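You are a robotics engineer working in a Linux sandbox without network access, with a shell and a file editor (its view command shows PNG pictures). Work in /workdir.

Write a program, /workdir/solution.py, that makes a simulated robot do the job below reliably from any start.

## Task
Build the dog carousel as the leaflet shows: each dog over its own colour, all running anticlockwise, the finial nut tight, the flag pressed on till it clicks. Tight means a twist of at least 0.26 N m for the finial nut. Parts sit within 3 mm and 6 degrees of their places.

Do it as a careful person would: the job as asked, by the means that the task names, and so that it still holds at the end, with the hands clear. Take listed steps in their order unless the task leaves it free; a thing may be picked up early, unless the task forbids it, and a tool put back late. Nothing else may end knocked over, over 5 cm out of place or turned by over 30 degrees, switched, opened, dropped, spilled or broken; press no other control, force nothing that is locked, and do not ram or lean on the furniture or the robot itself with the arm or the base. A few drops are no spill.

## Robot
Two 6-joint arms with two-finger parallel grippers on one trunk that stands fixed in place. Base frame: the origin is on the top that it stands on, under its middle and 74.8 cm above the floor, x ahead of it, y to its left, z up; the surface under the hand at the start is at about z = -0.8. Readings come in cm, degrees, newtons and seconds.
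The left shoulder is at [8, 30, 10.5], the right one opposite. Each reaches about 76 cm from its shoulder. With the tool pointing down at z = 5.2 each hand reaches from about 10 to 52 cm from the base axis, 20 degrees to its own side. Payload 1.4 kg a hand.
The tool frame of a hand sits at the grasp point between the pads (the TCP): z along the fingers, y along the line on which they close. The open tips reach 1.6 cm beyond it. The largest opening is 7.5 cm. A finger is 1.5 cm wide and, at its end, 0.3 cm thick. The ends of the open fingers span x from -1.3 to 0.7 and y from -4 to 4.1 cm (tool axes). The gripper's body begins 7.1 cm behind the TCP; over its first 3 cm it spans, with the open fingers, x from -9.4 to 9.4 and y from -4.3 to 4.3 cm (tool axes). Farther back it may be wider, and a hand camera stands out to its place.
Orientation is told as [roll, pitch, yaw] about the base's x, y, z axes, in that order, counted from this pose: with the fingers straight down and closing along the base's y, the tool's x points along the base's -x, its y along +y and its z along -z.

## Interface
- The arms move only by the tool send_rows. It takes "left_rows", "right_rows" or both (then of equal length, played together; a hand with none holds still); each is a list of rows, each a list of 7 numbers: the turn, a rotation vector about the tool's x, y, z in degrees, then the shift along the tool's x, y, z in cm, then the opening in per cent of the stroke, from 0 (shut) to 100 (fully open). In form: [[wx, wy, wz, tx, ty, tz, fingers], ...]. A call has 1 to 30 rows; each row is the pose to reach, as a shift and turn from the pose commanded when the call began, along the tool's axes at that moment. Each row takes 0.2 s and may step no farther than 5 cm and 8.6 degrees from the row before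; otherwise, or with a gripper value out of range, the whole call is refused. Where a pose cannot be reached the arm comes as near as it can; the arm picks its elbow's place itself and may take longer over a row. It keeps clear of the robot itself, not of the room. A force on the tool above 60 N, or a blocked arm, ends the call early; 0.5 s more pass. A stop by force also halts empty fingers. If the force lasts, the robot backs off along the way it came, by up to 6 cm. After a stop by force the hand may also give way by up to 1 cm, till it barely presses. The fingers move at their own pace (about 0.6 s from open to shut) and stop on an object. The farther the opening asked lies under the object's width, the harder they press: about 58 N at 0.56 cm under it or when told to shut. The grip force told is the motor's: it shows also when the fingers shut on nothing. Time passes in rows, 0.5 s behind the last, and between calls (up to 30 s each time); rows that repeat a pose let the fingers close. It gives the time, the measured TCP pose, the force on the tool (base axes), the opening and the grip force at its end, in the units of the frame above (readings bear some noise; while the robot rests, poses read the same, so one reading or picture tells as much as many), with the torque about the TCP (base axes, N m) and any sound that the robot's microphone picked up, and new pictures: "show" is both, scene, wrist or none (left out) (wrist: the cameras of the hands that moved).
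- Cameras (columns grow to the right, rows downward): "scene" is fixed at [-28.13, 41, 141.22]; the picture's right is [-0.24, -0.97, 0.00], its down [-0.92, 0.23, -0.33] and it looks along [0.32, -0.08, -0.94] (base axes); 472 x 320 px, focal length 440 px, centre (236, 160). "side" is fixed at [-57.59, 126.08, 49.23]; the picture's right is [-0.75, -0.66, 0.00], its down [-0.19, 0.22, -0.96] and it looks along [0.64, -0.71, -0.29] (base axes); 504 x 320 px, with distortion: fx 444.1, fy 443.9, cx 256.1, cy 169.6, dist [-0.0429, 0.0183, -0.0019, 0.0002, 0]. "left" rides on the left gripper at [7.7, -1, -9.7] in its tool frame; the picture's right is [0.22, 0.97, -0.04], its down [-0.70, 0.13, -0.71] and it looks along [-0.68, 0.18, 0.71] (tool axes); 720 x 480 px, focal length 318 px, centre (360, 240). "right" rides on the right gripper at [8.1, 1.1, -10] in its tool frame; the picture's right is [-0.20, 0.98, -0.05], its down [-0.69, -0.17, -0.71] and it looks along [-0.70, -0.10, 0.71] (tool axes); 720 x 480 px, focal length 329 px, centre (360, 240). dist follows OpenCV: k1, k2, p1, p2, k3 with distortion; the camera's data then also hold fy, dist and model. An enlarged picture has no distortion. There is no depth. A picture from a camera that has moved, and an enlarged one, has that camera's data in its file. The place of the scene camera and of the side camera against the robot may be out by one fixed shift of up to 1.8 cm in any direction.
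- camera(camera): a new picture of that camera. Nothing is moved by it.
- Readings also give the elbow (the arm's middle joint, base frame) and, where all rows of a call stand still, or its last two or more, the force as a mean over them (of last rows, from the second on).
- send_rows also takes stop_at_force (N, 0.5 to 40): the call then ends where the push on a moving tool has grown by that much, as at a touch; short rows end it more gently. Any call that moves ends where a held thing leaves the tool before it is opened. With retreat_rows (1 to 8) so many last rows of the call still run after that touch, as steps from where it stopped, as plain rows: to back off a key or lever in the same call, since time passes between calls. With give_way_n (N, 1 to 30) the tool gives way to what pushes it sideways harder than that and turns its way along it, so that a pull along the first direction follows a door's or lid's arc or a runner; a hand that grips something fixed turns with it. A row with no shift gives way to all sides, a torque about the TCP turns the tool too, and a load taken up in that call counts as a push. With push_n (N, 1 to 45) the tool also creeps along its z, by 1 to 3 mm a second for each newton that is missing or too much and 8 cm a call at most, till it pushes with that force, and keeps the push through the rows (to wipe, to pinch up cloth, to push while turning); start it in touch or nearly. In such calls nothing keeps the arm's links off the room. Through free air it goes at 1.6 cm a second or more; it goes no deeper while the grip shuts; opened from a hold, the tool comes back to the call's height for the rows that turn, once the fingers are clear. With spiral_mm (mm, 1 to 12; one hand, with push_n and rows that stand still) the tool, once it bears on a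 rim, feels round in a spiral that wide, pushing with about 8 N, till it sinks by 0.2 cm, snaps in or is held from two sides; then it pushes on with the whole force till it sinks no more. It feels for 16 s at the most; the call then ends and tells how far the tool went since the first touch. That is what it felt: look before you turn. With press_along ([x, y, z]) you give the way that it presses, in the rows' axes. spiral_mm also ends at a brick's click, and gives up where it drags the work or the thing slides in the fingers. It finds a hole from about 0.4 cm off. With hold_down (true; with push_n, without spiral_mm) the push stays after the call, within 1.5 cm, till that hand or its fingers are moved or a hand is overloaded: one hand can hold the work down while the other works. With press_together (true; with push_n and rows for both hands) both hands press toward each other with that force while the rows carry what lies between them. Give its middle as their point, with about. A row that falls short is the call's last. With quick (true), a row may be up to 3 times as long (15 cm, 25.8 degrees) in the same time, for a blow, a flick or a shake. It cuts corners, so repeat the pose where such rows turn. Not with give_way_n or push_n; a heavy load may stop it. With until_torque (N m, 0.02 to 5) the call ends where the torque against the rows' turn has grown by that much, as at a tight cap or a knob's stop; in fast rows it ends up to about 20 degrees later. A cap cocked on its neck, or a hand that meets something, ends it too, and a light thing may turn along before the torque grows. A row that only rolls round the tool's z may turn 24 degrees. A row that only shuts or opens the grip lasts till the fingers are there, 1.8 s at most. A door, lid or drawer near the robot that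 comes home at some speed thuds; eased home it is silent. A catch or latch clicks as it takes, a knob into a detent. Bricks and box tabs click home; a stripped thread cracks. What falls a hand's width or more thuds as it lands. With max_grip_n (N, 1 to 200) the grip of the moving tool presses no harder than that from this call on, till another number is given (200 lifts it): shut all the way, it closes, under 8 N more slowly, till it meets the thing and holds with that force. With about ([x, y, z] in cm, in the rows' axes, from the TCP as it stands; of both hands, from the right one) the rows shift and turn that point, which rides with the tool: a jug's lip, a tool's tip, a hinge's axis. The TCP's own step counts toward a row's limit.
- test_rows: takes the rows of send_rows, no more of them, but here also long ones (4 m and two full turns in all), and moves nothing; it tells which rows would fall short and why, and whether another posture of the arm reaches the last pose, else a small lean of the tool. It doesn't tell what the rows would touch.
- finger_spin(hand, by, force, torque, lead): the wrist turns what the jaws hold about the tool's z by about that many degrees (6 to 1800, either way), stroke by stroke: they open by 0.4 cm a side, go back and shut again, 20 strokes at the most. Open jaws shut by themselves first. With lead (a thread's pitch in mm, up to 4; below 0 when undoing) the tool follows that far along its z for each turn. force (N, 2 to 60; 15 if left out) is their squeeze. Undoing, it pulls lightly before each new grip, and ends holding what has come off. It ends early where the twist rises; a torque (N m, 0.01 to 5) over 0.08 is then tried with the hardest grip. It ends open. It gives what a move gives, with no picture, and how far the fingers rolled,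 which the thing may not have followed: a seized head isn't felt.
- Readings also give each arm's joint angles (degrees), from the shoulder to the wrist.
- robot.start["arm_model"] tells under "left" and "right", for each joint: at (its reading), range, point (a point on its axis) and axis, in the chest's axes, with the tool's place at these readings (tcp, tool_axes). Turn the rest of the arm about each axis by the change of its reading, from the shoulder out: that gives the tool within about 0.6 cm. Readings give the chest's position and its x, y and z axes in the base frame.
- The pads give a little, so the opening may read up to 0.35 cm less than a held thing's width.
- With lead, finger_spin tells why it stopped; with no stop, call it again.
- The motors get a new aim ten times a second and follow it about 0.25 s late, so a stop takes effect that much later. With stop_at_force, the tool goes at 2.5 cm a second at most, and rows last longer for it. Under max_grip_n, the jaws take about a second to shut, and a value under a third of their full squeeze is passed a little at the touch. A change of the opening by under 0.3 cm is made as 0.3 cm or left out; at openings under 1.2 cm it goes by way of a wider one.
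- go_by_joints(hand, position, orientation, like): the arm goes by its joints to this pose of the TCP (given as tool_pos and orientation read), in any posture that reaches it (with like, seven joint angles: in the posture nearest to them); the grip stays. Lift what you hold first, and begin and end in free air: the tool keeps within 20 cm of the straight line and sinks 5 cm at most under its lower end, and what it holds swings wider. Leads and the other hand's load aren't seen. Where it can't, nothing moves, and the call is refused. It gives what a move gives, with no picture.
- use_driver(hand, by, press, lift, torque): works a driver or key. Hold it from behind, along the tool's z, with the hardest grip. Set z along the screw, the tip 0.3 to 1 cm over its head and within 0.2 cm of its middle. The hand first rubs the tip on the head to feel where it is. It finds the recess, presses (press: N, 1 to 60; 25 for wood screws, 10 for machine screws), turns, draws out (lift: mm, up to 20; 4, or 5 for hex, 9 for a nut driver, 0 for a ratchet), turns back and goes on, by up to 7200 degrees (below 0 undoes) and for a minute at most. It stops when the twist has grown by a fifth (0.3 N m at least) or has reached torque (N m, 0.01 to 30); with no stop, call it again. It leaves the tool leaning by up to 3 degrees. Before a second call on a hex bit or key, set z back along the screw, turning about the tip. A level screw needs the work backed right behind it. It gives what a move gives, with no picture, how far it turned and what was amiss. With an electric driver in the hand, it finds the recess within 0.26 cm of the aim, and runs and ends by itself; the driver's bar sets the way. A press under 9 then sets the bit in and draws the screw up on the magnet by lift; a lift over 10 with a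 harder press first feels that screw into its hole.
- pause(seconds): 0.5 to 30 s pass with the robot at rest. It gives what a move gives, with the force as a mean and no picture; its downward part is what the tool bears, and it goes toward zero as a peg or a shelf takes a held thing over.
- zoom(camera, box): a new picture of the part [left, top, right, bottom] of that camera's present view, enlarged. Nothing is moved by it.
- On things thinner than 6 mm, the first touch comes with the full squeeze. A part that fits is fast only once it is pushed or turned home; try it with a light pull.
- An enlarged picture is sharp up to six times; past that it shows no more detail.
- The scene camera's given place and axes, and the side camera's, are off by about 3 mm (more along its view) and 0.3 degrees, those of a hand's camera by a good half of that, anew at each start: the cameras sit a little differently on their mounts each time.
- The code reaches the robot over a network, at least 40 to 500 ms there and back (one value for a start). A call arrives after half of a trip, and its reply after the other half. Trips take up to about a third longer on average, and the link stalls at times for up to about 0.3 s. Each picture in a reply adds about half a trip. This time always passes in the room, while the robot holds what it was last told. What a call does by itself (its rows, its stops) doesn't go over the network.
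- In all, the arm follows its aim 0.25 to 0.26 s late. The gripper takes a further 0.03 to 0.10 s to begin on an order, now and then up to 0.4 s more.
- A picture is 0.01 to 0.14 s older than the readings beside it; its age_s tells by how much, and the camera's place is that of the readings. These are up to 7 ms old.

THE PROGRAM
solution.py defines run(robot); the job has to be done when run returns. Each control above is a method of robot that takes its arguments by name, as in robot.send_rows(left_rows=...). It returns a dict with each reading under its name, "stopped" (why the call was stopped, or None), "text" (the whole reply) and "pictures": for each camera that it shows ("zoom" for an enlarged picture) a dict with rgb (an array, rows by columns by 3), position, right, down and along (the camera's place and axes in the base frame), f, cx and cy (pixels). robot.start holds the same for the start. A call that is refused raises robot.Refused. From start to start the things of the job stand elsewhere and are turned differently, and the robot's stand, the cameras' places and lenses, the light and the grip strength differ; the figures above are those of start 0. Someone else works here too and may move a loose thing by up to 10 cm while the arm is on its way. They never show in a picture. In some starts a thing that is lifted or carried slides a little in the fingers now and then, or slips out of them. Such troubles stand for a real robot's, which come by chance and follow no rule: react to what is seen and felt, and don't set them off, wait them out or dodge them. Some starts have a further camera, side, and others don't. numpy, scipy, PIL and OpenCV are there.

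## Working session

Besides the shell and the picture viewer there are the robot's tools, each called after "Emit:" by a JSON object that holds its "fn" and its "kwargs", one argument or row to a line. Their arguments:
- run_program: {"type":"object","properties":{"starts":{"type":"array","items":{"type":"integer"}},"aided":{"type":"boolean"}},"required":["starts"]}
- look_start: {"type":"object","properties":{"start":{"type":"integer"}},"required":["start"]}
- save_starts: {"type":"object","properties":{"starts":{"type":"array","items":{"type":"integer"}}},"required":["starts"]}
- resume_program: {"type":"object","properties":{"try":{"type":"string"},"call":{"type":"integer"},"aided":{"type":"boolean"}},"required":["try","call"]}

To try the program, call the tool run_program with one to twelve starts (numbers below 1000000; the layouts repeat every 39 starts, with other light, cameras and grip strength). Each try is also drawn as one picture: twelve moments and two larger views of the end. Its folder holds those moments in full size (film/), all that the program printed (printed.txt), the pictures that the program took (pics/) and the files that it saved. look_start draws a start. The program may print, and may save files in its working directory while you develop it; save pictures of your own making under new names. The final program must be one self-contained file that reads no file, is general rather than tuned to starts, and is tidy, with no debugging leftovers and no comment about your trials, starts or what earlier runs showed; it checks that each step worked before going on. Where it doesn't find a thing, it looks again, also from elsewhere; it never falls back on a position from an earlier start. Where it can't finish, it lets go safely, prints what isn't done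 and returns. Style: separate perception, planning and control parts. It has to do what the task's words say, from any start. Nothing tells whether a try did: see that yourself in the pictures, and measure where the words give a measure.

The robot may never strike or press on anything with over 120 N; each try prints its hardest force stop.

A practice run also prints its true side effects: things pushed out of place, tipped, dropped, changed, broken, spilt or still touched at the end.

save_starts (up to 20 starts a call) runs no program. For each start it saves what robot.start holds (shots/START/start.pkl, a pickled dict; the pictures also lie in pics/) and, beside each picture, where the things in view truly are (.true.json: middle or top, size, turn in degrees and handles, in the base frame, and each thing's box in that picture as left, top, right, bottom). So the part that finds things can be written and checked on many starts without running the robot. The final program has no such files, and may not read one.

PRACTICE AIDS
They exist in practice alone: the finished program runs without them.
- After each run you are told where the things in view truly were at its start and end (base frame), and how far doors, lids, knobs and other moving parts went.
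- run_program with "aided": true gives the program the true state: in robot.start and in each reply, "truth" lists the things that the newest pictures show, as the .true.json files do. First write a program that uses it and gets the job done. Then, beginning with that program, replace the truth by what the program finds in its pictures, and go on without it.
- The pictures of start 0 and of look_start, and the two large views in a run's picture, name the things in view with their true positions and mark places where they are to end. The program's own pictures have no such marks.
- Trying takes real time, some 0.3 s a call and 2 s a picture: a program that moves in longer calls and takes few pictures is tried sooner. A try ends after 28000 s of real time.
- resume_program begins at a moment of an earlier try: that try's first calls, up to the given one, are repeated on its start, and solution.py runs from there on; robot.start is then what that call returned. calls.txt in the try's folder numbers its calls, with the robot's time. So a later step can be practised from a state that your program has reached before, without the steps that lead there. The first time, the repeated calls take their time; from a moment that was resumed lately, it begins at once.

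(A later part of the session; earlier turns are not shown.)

View /workdir/v/a.png

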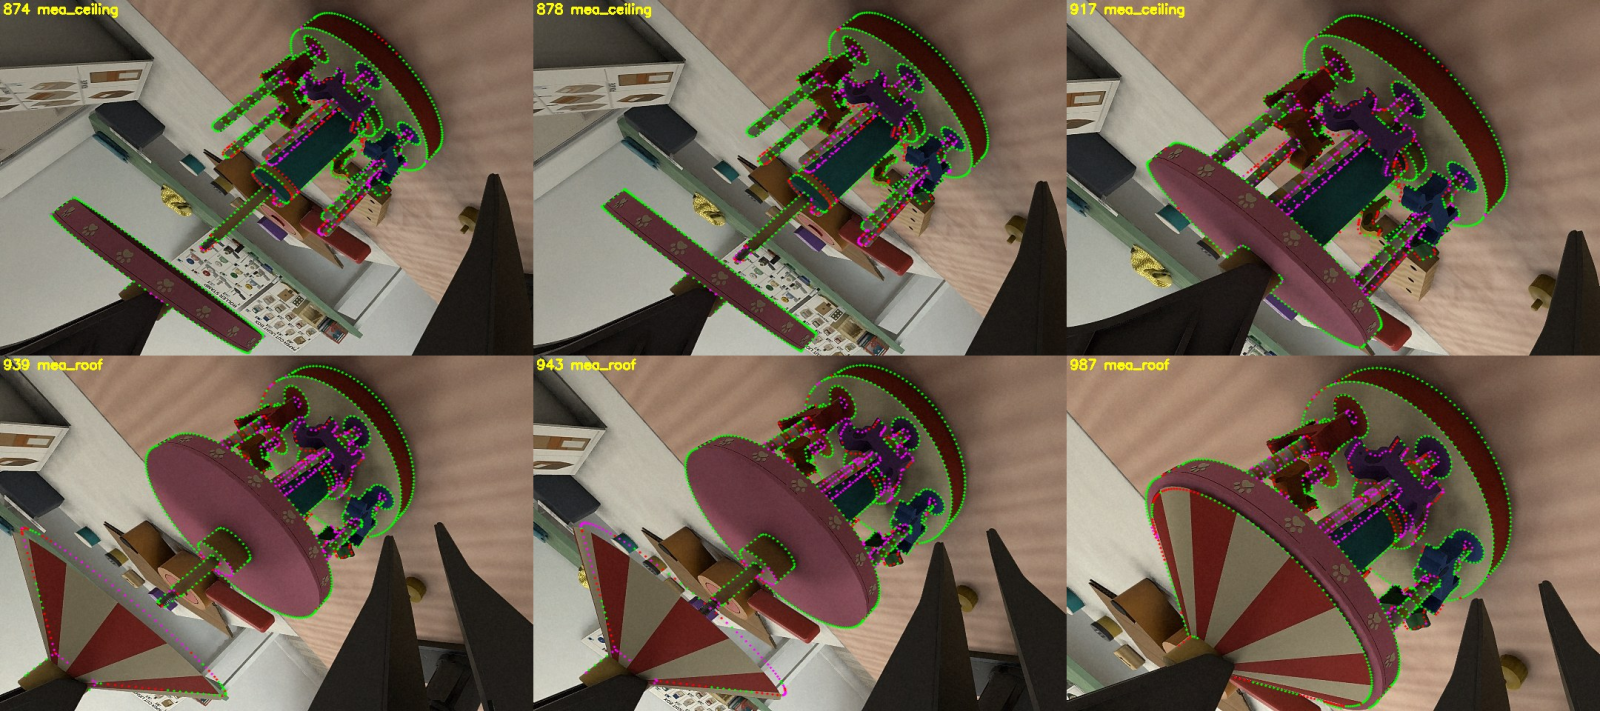

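```bash
cd /workdir && ls && wc -l src/*.py exp/*.py dev/*.py && cat src/a_geom.py src/b_shapes.py
```

```text
dev
exp
m
pics
runs
shots
solution.py
src
start0
v
   178 src/a_geom.py
   215 src/b_shapes.py
   372 src/c_fit.py
   245 src/c_search.py
   220 src/c_vision.py
   237 src/d_space.py
    92 src/e_world.py
   203 src/f_plan.py
    61 src/g_views.py
   139 src/m_arm.py
    80 src/n_mover.py
   148 src/p_build.py
    86 exp/base.py
   128 exp/dbg.py
    25 exp/e1.py
    14 exp/e2.py
    32 exp/e3.py
    47 exp/e4.py
    21 exp/e5.py
    19 exp/e6.py
     6 exp/r1.py
   101 dev/ba.py
     9 dev/build.py
    13 dev/cat.py
    15 dev/lay.py
    12 dev/lay2.py
     7 dev/ld.py
    11 dev/leaf.py
    52 dev/lib.py
    65 dev/mock.py
    10 dev/mock0.py
    18 dev/mockarm.py
    15 dev/mont.py
     6 dev/ov.py
    14 dev/t1.py
    11 dev/t2.py
    24 dev/t3.py
    16 dev/t4.py
    18 dev/t5.py
    16 dev/t6.py
     8 dev/t7.py
    17 dev/t8.py
    17 dev/t9.py
     9 dev/tr.py
    15 dev/u1.py
    18 dev/u10.py
    18 dev/u11.py
     7 dev/u12.py
    18 dev/u13.py
    17 dev/u14.py
    39 dev/u2.py
    29 dev/u3.py
    20 dev/u4.py
    18 dev/u5.py
    15 dev/u6.py
    30 dev/u7.py
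    11 dev/u8.py
    21 dev/u9.py
  3328 total
"""Builds the dog carousel with two soft arms, guided by the scene and hand cameras."""
import functools
import itertools
import math
from dataclasses import dataclass

import cv2
import numpy as np
from scipy import ndimage, optimize
from scipy.spatial.transform import Rotation

# ======================================================================================
# Geometry (lengths in cm, angles in degrees, poses as 4 x 4 matrices in the base frame)
# ======================================================================================

UP = np.array([0.0, 0.0, 1.0])


def unit(v):
    v = np.asarray(v, float)
    return v / np.maximum(np.linalg.norm(v, axis=-1, keepdims=True), 1e-12)


def norm(v):
    return float(np.linalg.norm(v))


def wrap(angle):
    return (angle + 180.0) % 360.0 - 180.0


def bearing(v):
    return math.degrees(math.atan2(v[1], v[0]))


def heading(angle):
    return np.array([math.cos(math.radians(angle)), math.sin(math.radians(angle)), 0.0])


def angle_between(a, b):
    return math.degrees(math.acos(np.clip(unit(a) @ unit(b), -1.0, 1.0)))


def turn(vector):
    """Rotation matrix of a rotation vector."""
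    return cv2.Rodrigues(np.radians(np.asarray(vector, float)))[0]


def turn_vector(matrix):
    return Rotation.from_matrix(matrix).as_rotvec(degrees=True)


def pose(position=(0, 0, 0), rotation=None):
    out = np.eye(4)
    out[:3, 3] = position
    if rotation is not None:
        out[:3, :3] = rotation
    return out


def spin(angle):
    return pose(rotation=turn([0, 0, angle]))


def inverse(frame):
    return pose(-frame[:3, :3].T @ frame[:3, 3], frame[:3, :3].T)


def place(frame, points):
    return np.asarray(points, float) @ frame[:3, :3].T + frame[:3, 3]


def shifted(frame, offset):
    return pose(offset) @ frame


def turned_about(frame, point, vector):
    return pose(point, turn(vector)) @ pose(-np.asarray(point, float)) @ frame


def blend(a, b, share):
    rotation = a[:3, :3] @ turn(share * turn_vector(a[:3, :3].T @ b[:3, :3]))
    return pose(a[:3, 3] + share * (b[:3, 3] - a[:3, 3]), rotation)


def gap(a, b):
    """Distance and angle between two poses."""
    return norm(a[:3, 3] - b[:3, 3]), norm(turn_vector(a[:3, :3].T @ b[:3, :3]))


def swing_onto(a, b):
    """The rotation vector that takes one direction to another by the shortest way."""
    return unit(np.cross(a, b)) * angle_between(a, b)


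def levelled(frame, z):
    return pose([*frame[:2, 3], z], turn(swing_onto(frame[:3, 2], UP)) @ frame[:3, :3])


def twist(a, b):
    """Turn and shift that lead from pose b to pose a."""
    return np.concatenate([turn_vector(a[:3, :3] @ b[:3, :3].T), a[:3, 3] - b[:3, 3]])


class Kinematics:
    """Closed-form model of one arm. Joints: swing, shoulder, elbow, wrist pitch, wrist tilt, roll."""

    SHOULDER_OUT, SHOULDER_UP = 2.0, 10.5
    UPPER, FORE, FORE_BEND = 26.4, 25.224, 13.76
    WRIST, HAND, CRANK = 7.4, 16.63, 4.4

    def __init__(self, model):
        self.base = np.array([model["point"][0][0], model["point"][0][1], 0.0])
        self.offsets = np.zeros(6)
        self.sense = np.sign(model["axis"][0][2])
        self.limits = np.delete(np.array(model["range"], float), 2, axis=0)

    def chain(self, joints):
        """Tool poses, and the shoulder, elbow and two wrist points, for rows of joint angles."""
        q = np.radians(np.atleast_2d(joints) + self.offsets)
        swing = self.sense * q[:, 0]
        zero = np.zeros(len(q))
        out = np.stack([np.cos(swing), np.sin(swing), zero], 1)
        side = np.stack([-np.sin(swing), np.cos(swing), zero], 1)

        def pitched(angle):
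            return np.sin(angle)[:, None] * out + np.cos(angle)[:, None] * UP

        shoulder = self.base + self.SHOULDER_OUT * out + self.SHOULDER_UP * UP
        elbow = shoulder + self.UPPER * pitched(q[:, 1])
        wrist = elbow + self.FORE * pitched(q[:, 1] + q[:, 2] - math.radians(self.FORE_BEND))
        pitch = q[:, 1] + q[:, 2] + q[:, 3]
        ahead, back = pitched(pitch), pitched(pitch + math.pi / 2)
        centre = wrist + self.WRIST * ahead
        tilt = (-self.sense * (q[:, 4] - math.pi / 2))[:, None]
        z = np.cos(tilt) * ahead + np.sin(tilt) * side
        across = np.cos(tilt) * side - np.sin(tilt) * ahead
        roll = (self.sense * q[:, 5])[:, None]
        x = np.cos(roll) * back + np.sin(roll) * across
        y = np.cos(roll) * across - np.sin(roll) * back
        tool = np.zeros((len(q), 4, 4))
        tool[:, :3, 0], tool[:, :3, 1], tool[:, :3, 2] = x, y, z
        tool[:, :3, 3] = centre + self.HAND * z + self.CRANK * x
        tool[:, 3, 3] = 1.0
        return tool, np.stack([shoulder, elbow, wrist, centre], 1)

    def forward(self, joints):
        return self.chain(joints)[0][0]

    def solve(self, tools):
        """Joint angles for tool poses, and how far (degrees) they stay inside the joint limits."""
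        tools = np.asarray(tools).reshape(-1, 4, 4)
        x, z = tools[:, :3, 0], tools[:, :3, 2]
        centre = tools[:, :3, 3] - self.HAND * z - self.CRANK * x - self.base
        swing = np.arctan2(centre[:, 1], centre[:, 0])
        zero = np.zeros(len(tools))
        out = np.stack([np.cos(swing), np.sin(swing), zero], 1)
        side = np.stack([-np.sin(swing), np.cos(swing), zero], 1)
        tilt = np.arcsin(np.clip((z * side).sum(1), -1, 1))
        pitch = math.pi - np.arctan2((z * out).sum(1), -z[:, 2])
        back = np.cos(pitch)[:, None] * out - np.sin(pitch)[:, None] * UP
        roll = np.arctan2((x * np.cross(z, back)).sum(1), (x * back).sum(1))
        far = np.hypot(centre[:, 0], centre[:, 1]) - self.SHOULDER_OUT - self.WRIST * np.sin(pitch)
        high = centre[:, 2] - self.SHOULDER_UP - self.WRIST * np.cos(pitch)
        cosine = (far ** 2 + high ** 2 - self.UPPER ** 2 - self.FORE ** 2) / (2 * self.UPPER * self.FORE)
        bend = np.arccos(np.clip(cosine, -1, 1))
        shoulder = np.arctan2(far, high) - np.arctan2(self.FORE * np.sin(bend),
                                                      self.UPPER + self.FORE * np.cos(bend))
        elbow = bend + math.radians(self.FORE_BEND)
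        joints = np.degrees(np.stack([self.sense * swing, shoulder, elbow, pitch - shoulder - elbow,
                                      math.pi / 2 - self.sense * tilt, self.sense * roll], 1)) - self.offsets
        return joints, np.where(cosine > 0.995, -1.0, self.margin(joints))

    def margin(self, joints):
        return np.minimum(joints - self.limits[:, 0], self.limits[:, 1] - joints).min(-1)

    def joints(self, tool):
        return self.solve(tool)[0][0]


# ======================================================================================
# Perception: what the parts look like (sizes at scale 1; the kit's own scale is measured)
# ======================================================================================

DOGS = ("red", "orange", "yellow", "green", "blue", "purple")
PAINTS = {  # hue, its tolerance, saturation
    "red": (2, 14, 0.67), "orange": (23, 13, 0.73), "yellow": (49, 13, 0.73), "green": (131, 28, 0.43),
    "blue": (-138, 20, 0.62), "purple": (-96, 20, 0.5), "gold": (43, 14, 0.6), "teal": (-175, 22, 0.55),
    "pink": (-19, 22, 0.39), "wood": (36, 16, 0.38), "wine": (-5, 22, 0.6), "cream": (48, 0, 0.15),
    "white": (0, 0, 0.05), "steel": (0, 0, 0.05), "dark": (0, 0, 0), "stripes": (0, 0, 0),
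    "gilt": (43, 14, 0.6),
}
PAINT = {name: index for index, name in enumerate(PAINTS)}
NOTHING = -1

DECK_RADIUS, DECK_TOP, RING, SPOT, SOCKET = 7.5, 2.17, 5.7, 1.2, 0.36
MAST_RADIUS, STUD_RADIUS, STUD_BOTTOM, MAST_TOP, BORE = 0.4, 0.29, 18.2, 19.3, 0.43
FOOT_RADIUS, FOOT_HEIGHT = 2.49, 0.95
COLUMN_RADIUS, COLUMN_HEIGHT = 1.7, 9.57
POLE_RADIUS, POLE_LENGTH, POLE_SEAT, BEAD_RADIUS, BEAD_BOTTOM, BEAD_TOP = 0.35, 11.8, 0.5, 0.59, 3.0, 3.95
RACK_PITCH, RACK_HALF, RACK_TOP = 3.8, (5.2, 3.3), 2.0
CEILING_RADIUS, CEILING_SEAT, CEILING_TOP, KNOB_RADIUS, KNOB_TOP = 7.5, 1.0, 1.5, 1.48, 3.19
ROOF_RADIUS, HUB_RADIUS, HUB_BOTTOM, HUB_TOP = 6.97, 1.29, 3.4, 4.92
NUT_RADIUS, NUT_SIDE, NUT_SHOULDER, PEG_RADIUS, NUT_TOP = 1.38, 1.37, 1.68, 0.29, 2.6
CAP_RADIUS, CAP_HEIGHT, STAFF_RADIUS, FLAG_TOP = 0.79, 1.3, 0.13, 4.2
PENNANT = [(0.12, 2.8), (2.4, 3.45), (0.12, 4.1)]
DOG_HALF, DOG_BELLY, DOG_BACK, DOG_HOLE = 0.6, 0.85, 2.03, 0.37
DOG_OUTLINE = [(-1.77, 0), (-1.1, 0), (-1.1, 0.15), (-1.2, 0.33), (-1.14, 0.78), (-1.05, 0.85), (0.89, 0.85),
               (1.02, 0), (1.67, 0), (1.67, 0.15), (1.49, 0.32), (1.4, 1.0), (1.55, 1.2), (1.6, 1.45), (1.55, 1.72),
               (1.75, 2.08), (1.94, 2.16), (2.37, 2.07), (2.55, 2.15), (2.61, 2.33), (2.52, 2.53), (2.17, 2.65),
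               (1.92, 2.92), (1.62, 3.0), (1.32, 2.9), (1.09, 2.62), (0.79, 2.04), (-1.23, 2.02), (-1.58, 1.9),
               (-1.83, 2.1), (-2.03, 2.62), (-2.15, 2.67), (-2.27, 2.55), (-2.06, 1.95), (-1.76, 1.6),
               (-1.76, 1.3), (-1.63, 1.03)]


class Lathe:
    """A turned surface: (radius, height, paint of the band that starts here), outside on the right."""

    def __init__(self, profile):
        self.r, self.z = (np.array([p[k] for p in profile], float) for k in (0, 1))
        self.paint = np.array([PAINT[p[2]] for p in profile[:-1]])
        self.middle = UP * (self.z.min() + self.z.max()) / 2
        self.bound = np.hypot(self.r, self.z - self.middle[2]).max() + 0.01

    def hit(self, eye, rays):
        """Distance along each ray to the surface, and the paint there."""
        r0, z0, dr, dz = self.r[:-1], self.z[:-1], np.diff(self.r), np.diff(self.z)
        flat = dz == 0
        slope = dr / np.where(flat, 1.0, dz)
        x, y, z = (rays[:, k, None] for k in range(3))
        at_eye = r0 + slope * (eye[2] - z0)
        a = x * x + y * y - (slope * z) ** 2
        b = eye[0] * x + eye[1] * y - at_eye * slope * z
        c = eye[0] ** 2 + eye[1] ** 2 - at_eye ** 2
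        with np.errstate(invalid="ignore", divide="ignore"):
            t = (z0 - eye[2]) / z
            share = (np.hypot(eye[0] + t * x, eye[1] + t * y) - r0) / dr
            best = np.where(flat & (share >= 0) & (share <= 1) & (t > 0), t, np.inf)
            root = np.sqrt(b * b - a * c)
            for t in ((-b - root) / a, (-b + root) / a):
                share = (eye[2] + t * z - z0) / dz
                best = np.where(~flat & (share >= 0) & (share <= 1) & (t > 0) & (t < best), t, best)
        return best.min(1), self.paint[best.argmin(1)]

    def edges(self, eye, step):
        """Points and tangents on the rims and on the outline seen from eye."""
        points, tangents = [], []
        for r, z in zip(self.r, self.z):
            if r > 0:
                a = np.linspace(0, 2 * math.pi, max(int(2 * math.pi * r / step), 6), endpoint=False) + z
                points.append(np.stack([r * np.cos(a), r * np.sin(a), 0 * a + z], 1))
                tangents.append(np.stack([-np.sin(a), np.cos(a), 0 * a], 1))
        away, towards = math.hypot(eye[0], eye[1]), math.atan2(eye[1], eye[0])
        for r, z, dr, dz in zip(self.r, self.z, np.diff(self.r), np.diff(self.z)):
            cosine = (r + dr / dz * (eye[2] - z)) / max(away, 1e-6) if dz > 0 else 2.0
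            count = int(round(math.hypot(dr, dz) / step + 0.3))
            if abs(cosine) < 1 and count:
                share = (np.arange(count)[:, None] + 0.5) / count
                for a in (towards - math.acos(cosine), towards + math.acos(cosine)):
                    along = np.array([dr * math.cos(a), dr * math.sin(a), dz])
                    points.append([r * math.cos(a), r * math.sin(a), z] + share * along)
                    tangents.append(unit(along) + 0 * share)
        return np.vstack(points), np.vstack(tangents)


class Plate:
    """A flat figure in the x-z plane, thick along y."""

    GRID = 60.0

    def __init__(self, outline, half, paint):
        self.outline, self.half, self.paint = np.array(outline, float), half, PAINT[paint]
        self.corner = self.outline.min(0) - 0.1
        self.middle = np.insert((self.outline.min(0) + self.outline.max(0)) / 2, 1, 0.0)
        self.bound = norm([*np.ptp(self.outline, axis=0) / 2, half]) + 0.01
        cells = (self.outline - self.corner) * self.GRID
        self.inside = np.zeros(tuple((cells.max(0) + 6).astype(int)[::-1]), np.uint8)
        cv2.fillPoly(self.inside, [np.round(cells - 0.5).astype(np.int32)], 1)

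    def hit(self, eye, rays):
        low = np.array([self.corner[0], -self.half, self.corner[1]])
        high = np.array([self.outline[:, 0].max(), self.half, self.outline[:, 1].max()])
        safe = np.where(np.abs(rays) < 1e-9, 1e-9, rays)
        first, last = (low - eye) / safe, (high - eye) / safe
        enter, leave = np.minimum(first, last).max(1), np.maximum(first, last).min(1)
        depth = np.full(len(rays), np.inf)
        through = np.flatnonzero((enter < leave) & (enter > 0))
        t = enter[through, None] + (leave - enter)[through, None] * np.linspace(0, 1, 40)
        x, z = (((eye[k] + t * rays[through, k, None] - low[k]) * self.GRID).astype(int) for k in (0, 2))
        depth[through] = np.where(self.inside[z, x] > 0, t, np.inf).min(1)
        return depth, np.full(len(rays), self.paint)

    def edges(self, eye, step):
        closed = np.vstack([self.outline, self.outline[:1]])
        sides = np.diff(closed, axis=0)
        run = np.concatenate([[0], np.cumsum(np.linalg.norm(sides, axis=1))])
        at = np.arange(step / 2, run[-1], step)
        flat = np.stack([np.interp(at, run, closed[:, 0]), 0 * at, np.interp(at, run, closed[:, 1])], 1)
        along = np.insert(unit(sides)[np.searchsorted(run, at) - 1], 1, 0.0, axis=1)
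        points, tangents = [flat + [0, self.half, 0], flat - [0, self.half, 0]], [along, along]
        sight = self.outline - eye[[0, 2]]
        facing = sides[:, 0] * sight[:, 1] - sides[:, 1] * sight[:, 0] > 0
        count = int(2 * self.half / step + 0.5)
        for x, z in self.outline[facing != np.roll(facing, 1)] if count else []:
            points.append([[x, self.half * ((2 * k + 1) / count - 1), z] for k in range(count)])
            tangents.append([[0, 1, 0]] * count)
        return np.vstack(points), np.vstack(tangents)


def banded(radius, heights, paints):
    return [(radius, z, paint) for z, paint in zip(heights, itertools.cycle(paints))]


def make_shapes():
    """For each kind of part, its surfaces and their offsets in the part's own frame."""
    bands = [z + k for z in np.arange(4.58, 11.0, 1.2) for k in (0, 0.48)]
    bodies = {
        "deck": [(DECK_RADIUS, 0, "wine"), (DECK_RADIUS, DECK_TOP, "cream"), (0, DECK_TOP)],
        "mast": [(MAST_RADIUS, DECK_TOP, "wood"), (MAST_RADIUS, STUD_BOTTOM - 0.1, "wood"),
                 (STUD_RADIUS, STUD_BOTTOM, "steel"), (STUD_RADIUS, MAST_TOP - 0.1, "steel"),
                 (0.2, MAST_TOP, "steel"), (0, MAST_TOP)],
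        "foot": [(BORE, 0, "gold"), (FOOT_RADIUS, 0, "gold"), (FOOT_RADIUS, FOOT_HEIGHT, "gilt"),
                 (0.52, FOOT_HEIGHT, "gold"), (BORE, FOOT_HEIGHT - 0.1, "gold"), (BORE, 0)],
        "column": [(0, 0, "teal")] + banded(COLUMN_RADIUS, [0, 0.55, 1.1, 8.45, 9.0], ("teal", "gold"))
        + [(COLUMN_RADIUS, COLUMN_HEIGHT, "teal"), (BORE, COLUMN_HEIGHT, "dark"), (0, COLUMN_HEIGHT)],
        "pole": [(0, 0, "white"), (0.2, 0, "white"), (POLE_RADIUS, 0.25, "white"), (POLE_RADIUS, 1.98, "gold"),
                 (POLE_RADIUS, 2.46, "white"), (POLE_RADIUS, BEAD_BOTTOM, "gold"),
                 (BEAD_RADIUS, BEAD_BOTTOM + 0.3, "gold"), (BEAD_RADIUS, BEAD_TOP, "gold"),
                 (POLE_RADIUS, BEAD_TOP, "white")] + banded(POLE_RADIUS, bands, ("gold", "white"))
        + [(POLE_RADIUS, POLE_LENGTH - 0.25, "white"), (0.2, POLE_LENGTH, "white"), (0, POLE_LENGTH)],
        "ceiling": [(0, 0, "pink"), (CEILING_RADIUS, 0, "pink"), (CEILING_RADIUS, CEILING_TOP, "pink"),
                    (KNOB_RADIUS, CEILING_TOP, "gold"), (KNOB_RADIUS, KNOB_TOP, "gilt"), (BORE, KNOB_TOP, "dark"),
                    (0, KNOB_TOP)],
        "roof": [(0, 0, "stripes"), (ROOF_RADIUS, 0, "stripes"), (HUB_RADIUS, HUB_BOTTOM, "gold"),
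                 (HUB_RADIUS, HUB_TOP, "gilt"), (BORE, HUB_TOP, "dark"), (0, HUB_TOP)],
        "nut": [(0, 0, "gold"), (NUT_RADIUS, 0, "gold"), (NUT_RADIUS, NUT_SIDE, "gilt"),
                (PEG_RADIUS, NUT_SHOULDER, "gold"), (PEG_RADIUS, NUT_TOP - 0.15, "gold"), (0.18, NUT_TOP, "gold"),
                (0, NUT_TOP)],
        "flag": [(0, 0, "blue"), (CAP_RADIUS, 0, "blue"), (CAP_RADIUS, CAP_HEIGHT, "blue"),
                 (STAFF_RADIUS, CAP_HEIGHT, "gold"), (STAFF_RADIUS, FLAG_TOP, "gold"), (0, FLAG_TOP)],
    }
    origin = np.zeros(3)
    shapes = {kind: [(Lathe(profile), origin)] for kind, profile in bodies.items()}
    shapes["deck"] += shapes.pop("mast")
    shapes["flag"].append((Plate(PENNANT, 0.02, "blue"), origin))
    long, wide = RACK_HALF
    shapes["rack"] = [(Plate([(-long, 0), (long, 0), (long, RACK_TOP), (-long, RACK_TOP)], wide, "wood"), origin)]
    hole = Plate([(x * DOG_HOLE, DOG_BACK + z) for x, z in ((-1, -0.04), (1, -0.04), (1, 0.03), (-1, 0.03))],
                 DOG_HOLE, "dark")
    for k, colour in enumerate(DOGS):
        spot = Lathe([(SPOT, 0.01, colour), (SOCKET, 0.01, "dark"), (0, 0.01)])
        shapes["deck"].append((spot, RING * heading(60 * k) + DECK_TOP * UP))
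        shapes[colour] = [(Plate(DOG_OUTLINE, DOG_HALF, colour), origin), (hole, origin)]
    return shapes


SHAPES = make_shapes()
MAIN_PAINT = {"foot": "gold", "column": "teal", "pole": "white", "ceiling": "pink", "roof": "red", "nut": "gold",
              "flag": "blue", **{colour: colour for colour in DOGS}}
RACK_HOLES = np.array([[x * RACK_PITCH, y * RACK_PITCH, POLE_SEAT] for x in (-1, 0, 1) for y in (-0.5, 0.5)])


@functools.cache
def outline_points(kind, step=0.5):
    return np.vstack([surface.edges(1e3 * UP, step)[0] + offset for surface, offset in SHAPES[kind]])


def middle_of(kind):
    return UP * 0.4 * FLAG_TOP if kind == "flag" else SHAPES[kind][0][0].middle


@functools.cache
def rests(kind):
    """The poses in which a part can lie, its middle over the origin; the usual ones come first."""
    upright = (0, 0, -1)
    downs = {"column": [upright, (1, 0, 0)], "pole": [(1, 0, 0.033)], "nut": [upright, (1, 0, 0), (0.76, 0, 0.65)],
             "flag": [(0.34, 0.94, 0), (0.34, -0.94, 0), upright],
             **dict.fromkeys(DOGS, [upright, (0, 1, 0), (0, -1, 0), (-0.087, 0, 1)])}
    out = []
    for down in unit(downs.get(kind, [upright])):
        axis = np.cross(down, -UP)
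        frame = pose(rotation=turn(unit(axis) * angle_between(down, -UP))) @ pose(-middle_of(kind))
        out.append(shifted(frame, -UP * place(frame, outline_points(kind, 0.1))[:, 2].min()))
    return out


def scaled(frame, scale):
    return pose(frame[:3, 3] * scale, frame[:3, :3])


def is_round(kind, frame):
    """Whether a part looks the same however it is turned on the table."""
    return kind not in DOGS + ("flag", "deck", "rack") and abs(frame[2, 2]) > 0.95
```

```bash
cd /workdir && cat src/c_fit.py
```

```text
# ======================================================================================
# Perception: fitting the shapes to pictures
# ======================================================================================

def hue_of(rgb):
    """Hue (degrees), saturation and value of colours."""
    r, g, b = rgb[..., 0], rgb[..., 1], rgb[..., 2]
    value = np.maximum(np.maximum(r, g), b)
    saturation = (value - np.minimum(np.minimum(r, g), b)) / (value + 6.0)
    return np.degrees(np.arctan2(0.866 * (g - b), r - (g + b) / 2)), saturation, value


def ramp(x, zero, one):
    return np.clip((x - zero) / (one - zero), 0.0, 1.0)


class Palette:
    """One camera's colour balance, and the colour of the table top under it."""

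    def __init__(self, gain=(1, 1, 1), table=None):
        self.gain, self.table = np.float32(gain) / np.float32(np.mean(gain)), table

    @classmethod
    def from_whites(cls, rgb):
        rgb = np.float32(rgb).reshape(-1, 3)
        rgb = rgb[rgb.max(1) < 250]
        return cls(1 / np.median(rgb[rgb.min(1) >= np.percentile(rgb.min(1), 92)], 0))

    def bare(self, hue, saturation):
        """How much (0 to 1) colours look like the table top."""
        if self.table is None:
            return 0 * hue
        own_hue, own, _ = hue_of(self.table)
        return np.exp(-((wrap(hue - own_hue) * own / 3.0) ** 2 + ((saturation - own) / 0.1) ** 2) ** 2)

    def likeness(self, paint, hue, saturation, value):
        """How well (0 to 1) colours suit a paint; value is 1 at the picture's usual brightness."""
        name = list(PAINTS)[paint]
        own_hue, tolerance, own = PAINTS[name]
        if name == "stripes":
            return np.maximum(*(self.likeness(PAINT[p], hue, saturation, value) for p in ("red", "cream")))
        if name == "dark":
            return ramp(value, 0.8, 0.35)
        if not tolerance:
            like = ramp(saturation, own + 0.28, own + 0.12) * ramp(value, 0.25, 0.5 if name == "steel" else 0.75)
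        else:
            like = np.exp(-(wrap(hue - own_hue) / tolerance) ** 2) * ramp(value, 0.05, 0.2)
            like = like * ramp(saturation, 0.45 * own, 0.82 * own)
        if name == "wood":
            return like * ramp(saturation, own + 0.3, own + 0.15) * (1 - 0.5 * self.bare(hue, saturation))
        return like * (1 - 0.85 * self.bare(hue, saturation))


class Picture:
    """A picture with its camera. frame is where the camera is believed to be; links tell how that may be off."""

    def __init__(self, data, palette, frame=None, links=(), screen=None):
        self.rgb = np.asarray(data["rgb"], np.float32) * palette.gain
        self.f, self.centre = float(data["f"]), np.array([data["cx"], data["cy"]], float) - 0.5
        self.frame = self.told(data) if frame is None else frame
        self.palette, self.links = palette, list(links)
        self.screen = None if screen is None else np.column_stack([place(inverse(self.frame), screen[:, :3]), screen[:, 3]])
        self.size = np.array(self.rgb.shape[1::-1])
        self.level = max(float(np.percentile(self.rgb[::8, ::8].max(-1), 70)), 40.0)

    @staticmethod
    def told(data):
        axes = np.stack([data["right"], data["down"], data["along"]], 1)
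        return pose(data["position"], Rotation.from_matrix(axes).as_matrix())

    def now(self):
        return moved(self.frame, self.links)

    def rest(self, links):
        """Takes the fitted pose for the believed one, with new links."""
        self.frame, self.links = self.now(), links

    def hides(self, points):
        return screened(np.zeros(3), place(inverse(self.now()), points), self.screen)

    def project(self, points):
        local = place(inverse(self.now()), points)
        return self.centre + self.f * local[..., :2] / np.maximum(local[..., 2:], 0.1), local[..., 2]

    def rays(self, pixels):
        flat = (np.asarray(pixels, float) - self.centre) / self.f
        return np.concatenate([flat, np.ones(flat.shape[:-1] + (1,))], -1) @ self.now()[:3, :3].T

    def on_level(self, pixels, z):
        eye, rays = self.now()[:3, 3], self.rays(pixels)
        return eye + rays * (z - eye[2]) / np.minimum(rays[..., 2:], -1e-3)

    def shows(self, pixels, border=3):
        return ((pixels >= border) & (pixels <= self.size - 1 - border)).all(-1)

    def colours(self, rgb):
        hue, saturation, value = hue_of(rgb)
        return hue, saturation, value / self.level

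    def sample(self, pixels):
        pixels = pixels.astype(np.float32)
        return cv2.remap(self.rgb, pixels[..., 0], pixels[..., 1], cv2.INTER_LINEAR, borderMode=cv2.BORDER_REPLICATE)


def screened(eye, points, spheres):
    """Which points are hidden from eye by the spheres (rows of x, y, z, radius)."""
    if spheres is None or not len(points):
        return np.zeros(len(points), bool)
    far = np.linalg.norm(points - eye, axis=1, keepdims=True)
    centres = spheres[:, :3] - eye
    along = (points - eye) / far @ centres.T
    return (((centres ** 2).sum(1) - along ** 2 < spheres[:, 3] ** 2) & (along > 2.5) & (along < far)).any(1)


def covered(picture, spheres):
    """Mask of the pixels that spheres cover."""
    width, height = picture.size
    grid = np.stack(np.meshgrid(np.linspace(0, width, 120), np.linspace(0, height, 80)), -1).reshape(-1, 2)
    eye = picture.now()[:3, 3]
    mask = screened(eye, eye + 500 * picture.rays(grid), spheres).reshape(80, 120)
    return cv2.resize(np.float32(mask), (width, height)) > 0.3


class Link:
    """An unknown small motion (turn about a pivot, shift, growth) with a Gaussian prior: spread @ N(0, 1)."""

    def __init__(self, pivot, spread):
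        spread = np.asarray(spread, float)
        spread = np.diag(spread) if spread.ndim == 1 else spread
        spread = np.vstack([spread, np.zeros((7 - len(spread), spread.shape[1]))])
        self.pivot, self.spread = np.array(pivot, float), spread[:, np.abs(spread).sum(0) > 0]
        self.state = np.zeros(self.spread.shape[1])

    @classmethod
    def along(cls, frame, spread):
        """A link whose spread is told in the axes of a frame."""
        return cls(frame[:3, 3], np.kron(np.eye(2), frame[:3, :3]) * spread)

    def value(self):
        return self.spread @ self.state

    def motion(self):
        v = self.value()
        return shifted(turned_about(np.eye(4), self.pivot, v[:3]), v[3:6])

    def effect(self, points):
        """Derivative of the points' places by the state."""
        arm = points - self.pivot - self.value()[3:6]
        return (np.cross(np.radians(self.spread[:3].T), arm[:, None]).transpose(0, 2, 1) + self.spread[3:6]
                + arm[:, :, None] * self.spread[6])


def moved(frame, links):
    for link in reversed(links):
        frame = link.motion() @ frame
    return frame


class Figure:
    """A part as it is expected in pictures. One that is not fitted only hides what lies behind it."""

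    def __init__(self, kind, frame, scale, links=(), fitted=True):
        self.kind, self.frame, self.scale, self.links, self.fitted = kind, frame, scale, list(links), fitted
        self.expected = self.found = self.merit = 0

    def now(self):
        return moved(self.frame, self.links)

    def size(self):
        return self.scale * (1 + sum(link.value()[6] for link in self.links))

    def support(self):
        """The share of its expected edges that the last fit found."""
        return self.found / max(self.expected, 8)

    def surfaces(self, eye):
        frame, size = self.now(), self.size()
        local = place(inverse(frame), eye) / size
        return [(surface, offset, local - offset, frame, size) for surface, offset in SHAPES[self.kind]]


def cast(figures, eye, rays):
    """Depth, paint and figure index of what each ray meets first."""
    depth, paint, owner = np.full(len(rays), np.inf), np.full(len(rays), NOTHING), np.full(len(rays), -1)
    directions = unit(rays)
    for index, figure in enumerate(figures):
        for surface, offset, local, frame, size in figure.surfaces(eye):
            middle = place(frame, (surface.middle + offset) * size) - eye
            near = np.flatnonzero(middle @ middle - (directions @ middle) ** 2 < (surface.bound * size) ** 2)
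            if len(near):
                t, colour = surface.hit(local, rays[near] @ frame[:3, :3] / size)
                closer = t < depth[near]
                depth[near[closer]], paint[near[closer]], owner[near[closer]] = t[closer], colour[closer], index
    return depth, paint, owner


class Edges:
    """The visible borders between different paints that the figures should show in a picture."""

    def __init__(self, picture, figures):
        self.picture, self.figures = picture, figures
        eye = picture.now()[:3, 3]
        local, tangents, owner = [], [], []
        for index, figure in enumerate(figures):
            for surface, offset, own_eye, frame, _ in figure.surfaces(eye) if figure.fitted else []:
                step = np.clip(6 * norm(own_eye - surface.middle) / picture.f, 0.06 + surface.bound / 100, 0.35)
                points, along = surface.edges(own_eye, step)
                local.append(points + offset)
                tangents.append(along @ frame[:3, :3].T)
                owner.append(np.full(len(points), index))
        self.local, self.owner, tangents = np.vstack(local), np.concatenate(owner), np.vstack(tangents)
        points = self.points()
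        pixels, depth = picture.project(points)
        keep = np.flatnonzero(picture.shows(pixels) & (depth > 2))
        keep = keep[~picture.hides(points[keep])]
        along = unit(picture.project(points[keep] + 0.01 * tangents[keep])[0] - pixels[keep])
        normal = along[:, ::-1] * [1, -1]
        apart = np.maximum(1.3, 0.03 * picture.f / depth[keep])[:, None]
        (d0, p0, o0), (d1, p1, o1) = (cast(figures, eye, picture.rays(pixels[keep] + s * apart * normal)) for s in (-1, 1))
        front = np.maximum(*(cast(figures, eye, picture.rays(pixels[keep] + s * apart * normal))[0] for s in (-0.4, 0.4)))
        good = (p0 != p1) & (front > depth[keep] - 0.05) & ((o0 == self.owner[keep]) | (o1 == self.owner[keep]))
        self.local, self.owner = self.local[keep[good]], self.owner[keep[good]]
        self.normal, self.paints = normal[good], np.stack([p0, p1], 1)[good]

    def points(self):
        out = np.zeros_like(self.local)
        for index in np.unique(self.owner):
            figure = self.figures[index]
            out[self.owner == index] = place(figure.now(), self.local[self.owner == index] * figure.size())
        return out

    def linearised(self, links):
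        """Pixels of the edge points, their depths, and the pixels' derivatives by all states."""
        points = self.points()
        pixels, depth = self.picture.project(points)
        blocks = []
        for link in links:
            sign = np.array([link in f.links for f in self.figures], float)[self.owner] - (link in self.picture.links)
            blocks.append(link.effect(points) * sign[:, None, None])
        motion = self.picture.now()[:3, :3].T @ np.concatenate(blocks, 2)
        lean = (pixels - self.picture.centre)[:, :, None]
        return pixels, depth, (self.picture.f * motion[:, :2] - lean * motion[:, 2:]) / depth[:, None, None]

    def contrast(self, candidates, blur):
        """For sets of edge pixels, how well the paints on both sides of the edges suit the picture."""
        shrink = max(1.0, blur / 1.5)
        small = cv2.resize(self.picture.rgb, None, fx=1 / shrink, fy=1 / shrink, interpolation=cv2.INTER_AREA)
        colours = self.picture.colours(small)
        maps = np.zeros((len(PAINT) + 1,) + small.shape[:2], np.float32)
        for paint in np.unique(self.paints[self.paints != NOTHING]):
            like = self.picture.palette.likeness(paint, *colours).astype(np.float32)
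            maps[paint] = cv2.GaussianBlur(like, (0, 0), 0.7 * blur / shrink)
        pick, pixels = candidates
        total = 0.0
        for sign in (-1, 1):
            at = ((pixels + sign * blur * self.normal[pick] + 0.5) / shrink).astype(int)
            x, y = np.clip(at[..., 0], 0, small.shape[1] - 1), np.clip(at[..., 1], 0, small.shape[0] - 1)
            total = total + sign * (maps[self.paints[pick, 1], y, x] - maps[self.paints[pick, 0], y, x])
        return total.mean(-1)

    def search(self, pixels, reach):
        """Offset along its normal, and strength (0 to 1), of the best border near each edge pixel."""
        span = int(reach) + 4
        offsets = np.arange(-span, span + 1)
        line = pixels[:, None] + offsets[:, None] * self.normal[:, None]
        side = (self.normal[:, ::-1] * [1, -1])[:, None]
        rgb = sum(self.picture.sample(line + k * side) for k in (-1.5, 0, 1.5)) / 3
        smooth = ndimage.gaussian_filter1d(rgb, 0.7, axis=1)
        change = smooth[:, 4:-2] - smooth[:, 2:-4]
        change = change - 0.5 * change.mean(-1, keepdims=True)
        slope = np.linalg.norm(change, axis=-1)
        colours = self.picture.colours(smooth)
        like = np.zeros((2,) + rgb.shape[:2])
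        for k, paint in itertools.product((0, 1), np.unique(self.paints[self.paints != NOTHING])):
            rows = self.paints[:, k] == paint
            like[k, rows] = self.picture.palette.likeness(paint, *(c[rows] for c in colours))
        before = np.where(self.paints[:, :1] == NOTHING, 1 - 0.6 * like[1], like[0])[:, :-6]
        after = np.where(self.paints[:, 1:] == NOTHING, 1 - 0.6 * like[0], like[1])[:, 6:]
        strength = slope ** 2 / (slope ** 2 + (0.05 * self.picture.level) ** 2) * np.sqrt(before * after + 0.003)
        peak = (slope[:, 1:-1] >= slope[:, :-2]) & (slope[:, 1:-1] >= slope[:, 2:])
        score = strength[:, 1:-1] * peak * slope[:, 1:-1] ** 0.3 * np.exp(-0.7 * (offsets[4:-4] / reach) ** 2)
        rows, best = np.arange(len(pixels)), score.argmax(1) + 1
        left, top, right = (slope[rows, best + k] for k in (-1, 0, 1))
        fraction = np.clip(0.5 * (right - left) / np.maximum(2 * top - left - right, 1e-6), -0.5, 0.5)
        return offsets[best + 3] + fraction, strength[rows, best] * peak[rows, best - 1]


class Fit:
    """Moves links until the figures' edges lie on those in the pictures."""

    def __init__(self, pictures, figures):
        self.pictures, self.figures = pictures, figures
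        self.links = list({id(k): k for item in pictures + figures for k in item.links}.values())
        self.cuts = np.cumsum([len(link.state) for link in self.links])
        self.information = np.zeros((self.cuts[-1],) * 2)

    def state(self):
        return np.concatenate([link.state for link in self.links])

    def set_state(self, state):
        for link, part in zip(self.links, np.split(state, self.cuts[:-1])):
            link.state = part.copy()

    def edges(self):
        return [e for e in (Edges(p, self.figures) for p in self.pictures) if len(e.owner) >= 4]

    def explore(self, rounds=5, count=1200, widest=1.0):
        """Random search within the priors, from coarse to fine, for where the colours agree."""
        random = np.random.default_rng(0)
        root = widest * np.eye(self.cuts[-1])
        for _ in range(rounds):
            state, views = self.state(), self.edges()
            steps = np.vstack([0 * state, random.normal(size=(count, len(state))) @ root.T])
            score, scatter = -0.002 * ((state + steps) ** 2).sum(1), 0.0
            for edges in views:
                pixels, _, slope = edges.linearised(self.links)
                pick = random.permutation(len(pixels))[:200]
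                shifts = (slope[pick] @ steps.T).transpose(2, 0, 1)
                scatter = max(scatter, shifts.std())
                blur = float(np.clip(0.3 * shifts.std(), 1.5, max(0.25 * pixels.std(0).max(), 1.5)))
                score = score + edges.contrast((pick, pixels[pick] + shifts), blur) / len(views)
            best = steps[np.argsort(-score)[:30]]
            self.set_state(state + best[0])
            if scatter < 3.0:
                break
            away = best - best[0]
            root = np.linalg.cholesky(0.5 * away.T @ away / len(best) + 0.02 * root @ root.T)
        return self

    def refine(self, reaches=(8, 5, 3, 2.5)):
        """Robust least squares on the distances to the borders found near the expected edges."""
        for reach in reaches:
            views, start = self.edges(), self.state()
            for figure in self.figures:
                figure.expected = figure.found = 0
            if not views:
                break
            rows, misses, weights, slack, noise = [], [], [], [], []
            for edges in views:
                pixels, depth, slope = edges.linearised(self.links)
                fine = np.hypot(1.0, 0.015 * edges.picture.f / depth)
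                miss, strength = edges.search(pixels, reach * float(np.median(fine)))
                rows.append((edges.normal[:, :, None] * slope).sum(1))
                misses.append(miss)
                weights.append(strength)
                slack.append(fine)
                noise.append(0.35 * fine * max(1.0, math.sqrt(strength.sum() / 40)))
            rows, miss, strength, slack, noise = (np.concatenate(x) for x in (rows, misses, weights, slack, noise))
            step = 0 * start
            for width in np.geomspace(0.8 * reach, max(0.2 * reach, 0.6), 6):
                left = (miss - rows @ step) / slack
                weight = strength / (1 + (left / width) ** 2) ** 2 / noise ** 2
                self.information = rows.T @ (weight[:, None] * rows)
                step = np.linalg.solve(self.information + np.eye(len(start)), rows.T @ (weight * miss) - start)
            self.set_state(start + step)
            agree = (np.abs(miss - rows @ step) < 1.3 * slack) & (strength > 0.2)
            owner = np.concatenate([edges.owner for edges in views])
            for index, figure in enumerate(self.figures):
                figure.expected, figure.found = int((owner == index).sum()), int(agree[owner == index].sum())
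        return self


def support_of(figures):
    return sum(figure.found for figure in figures) / max(sum(figure.expected for figure in figures), 8)


def sliding(kind, frame, scale, angle, distance):
    """The freedom of a thing to slide and turn on the table."""
    pivot = place(frame, middle_of(kind) * scale)
    return Link(pivot, [0, 0, 0 if is_round(kind, frame) else angle, distance, distance, 0])
```

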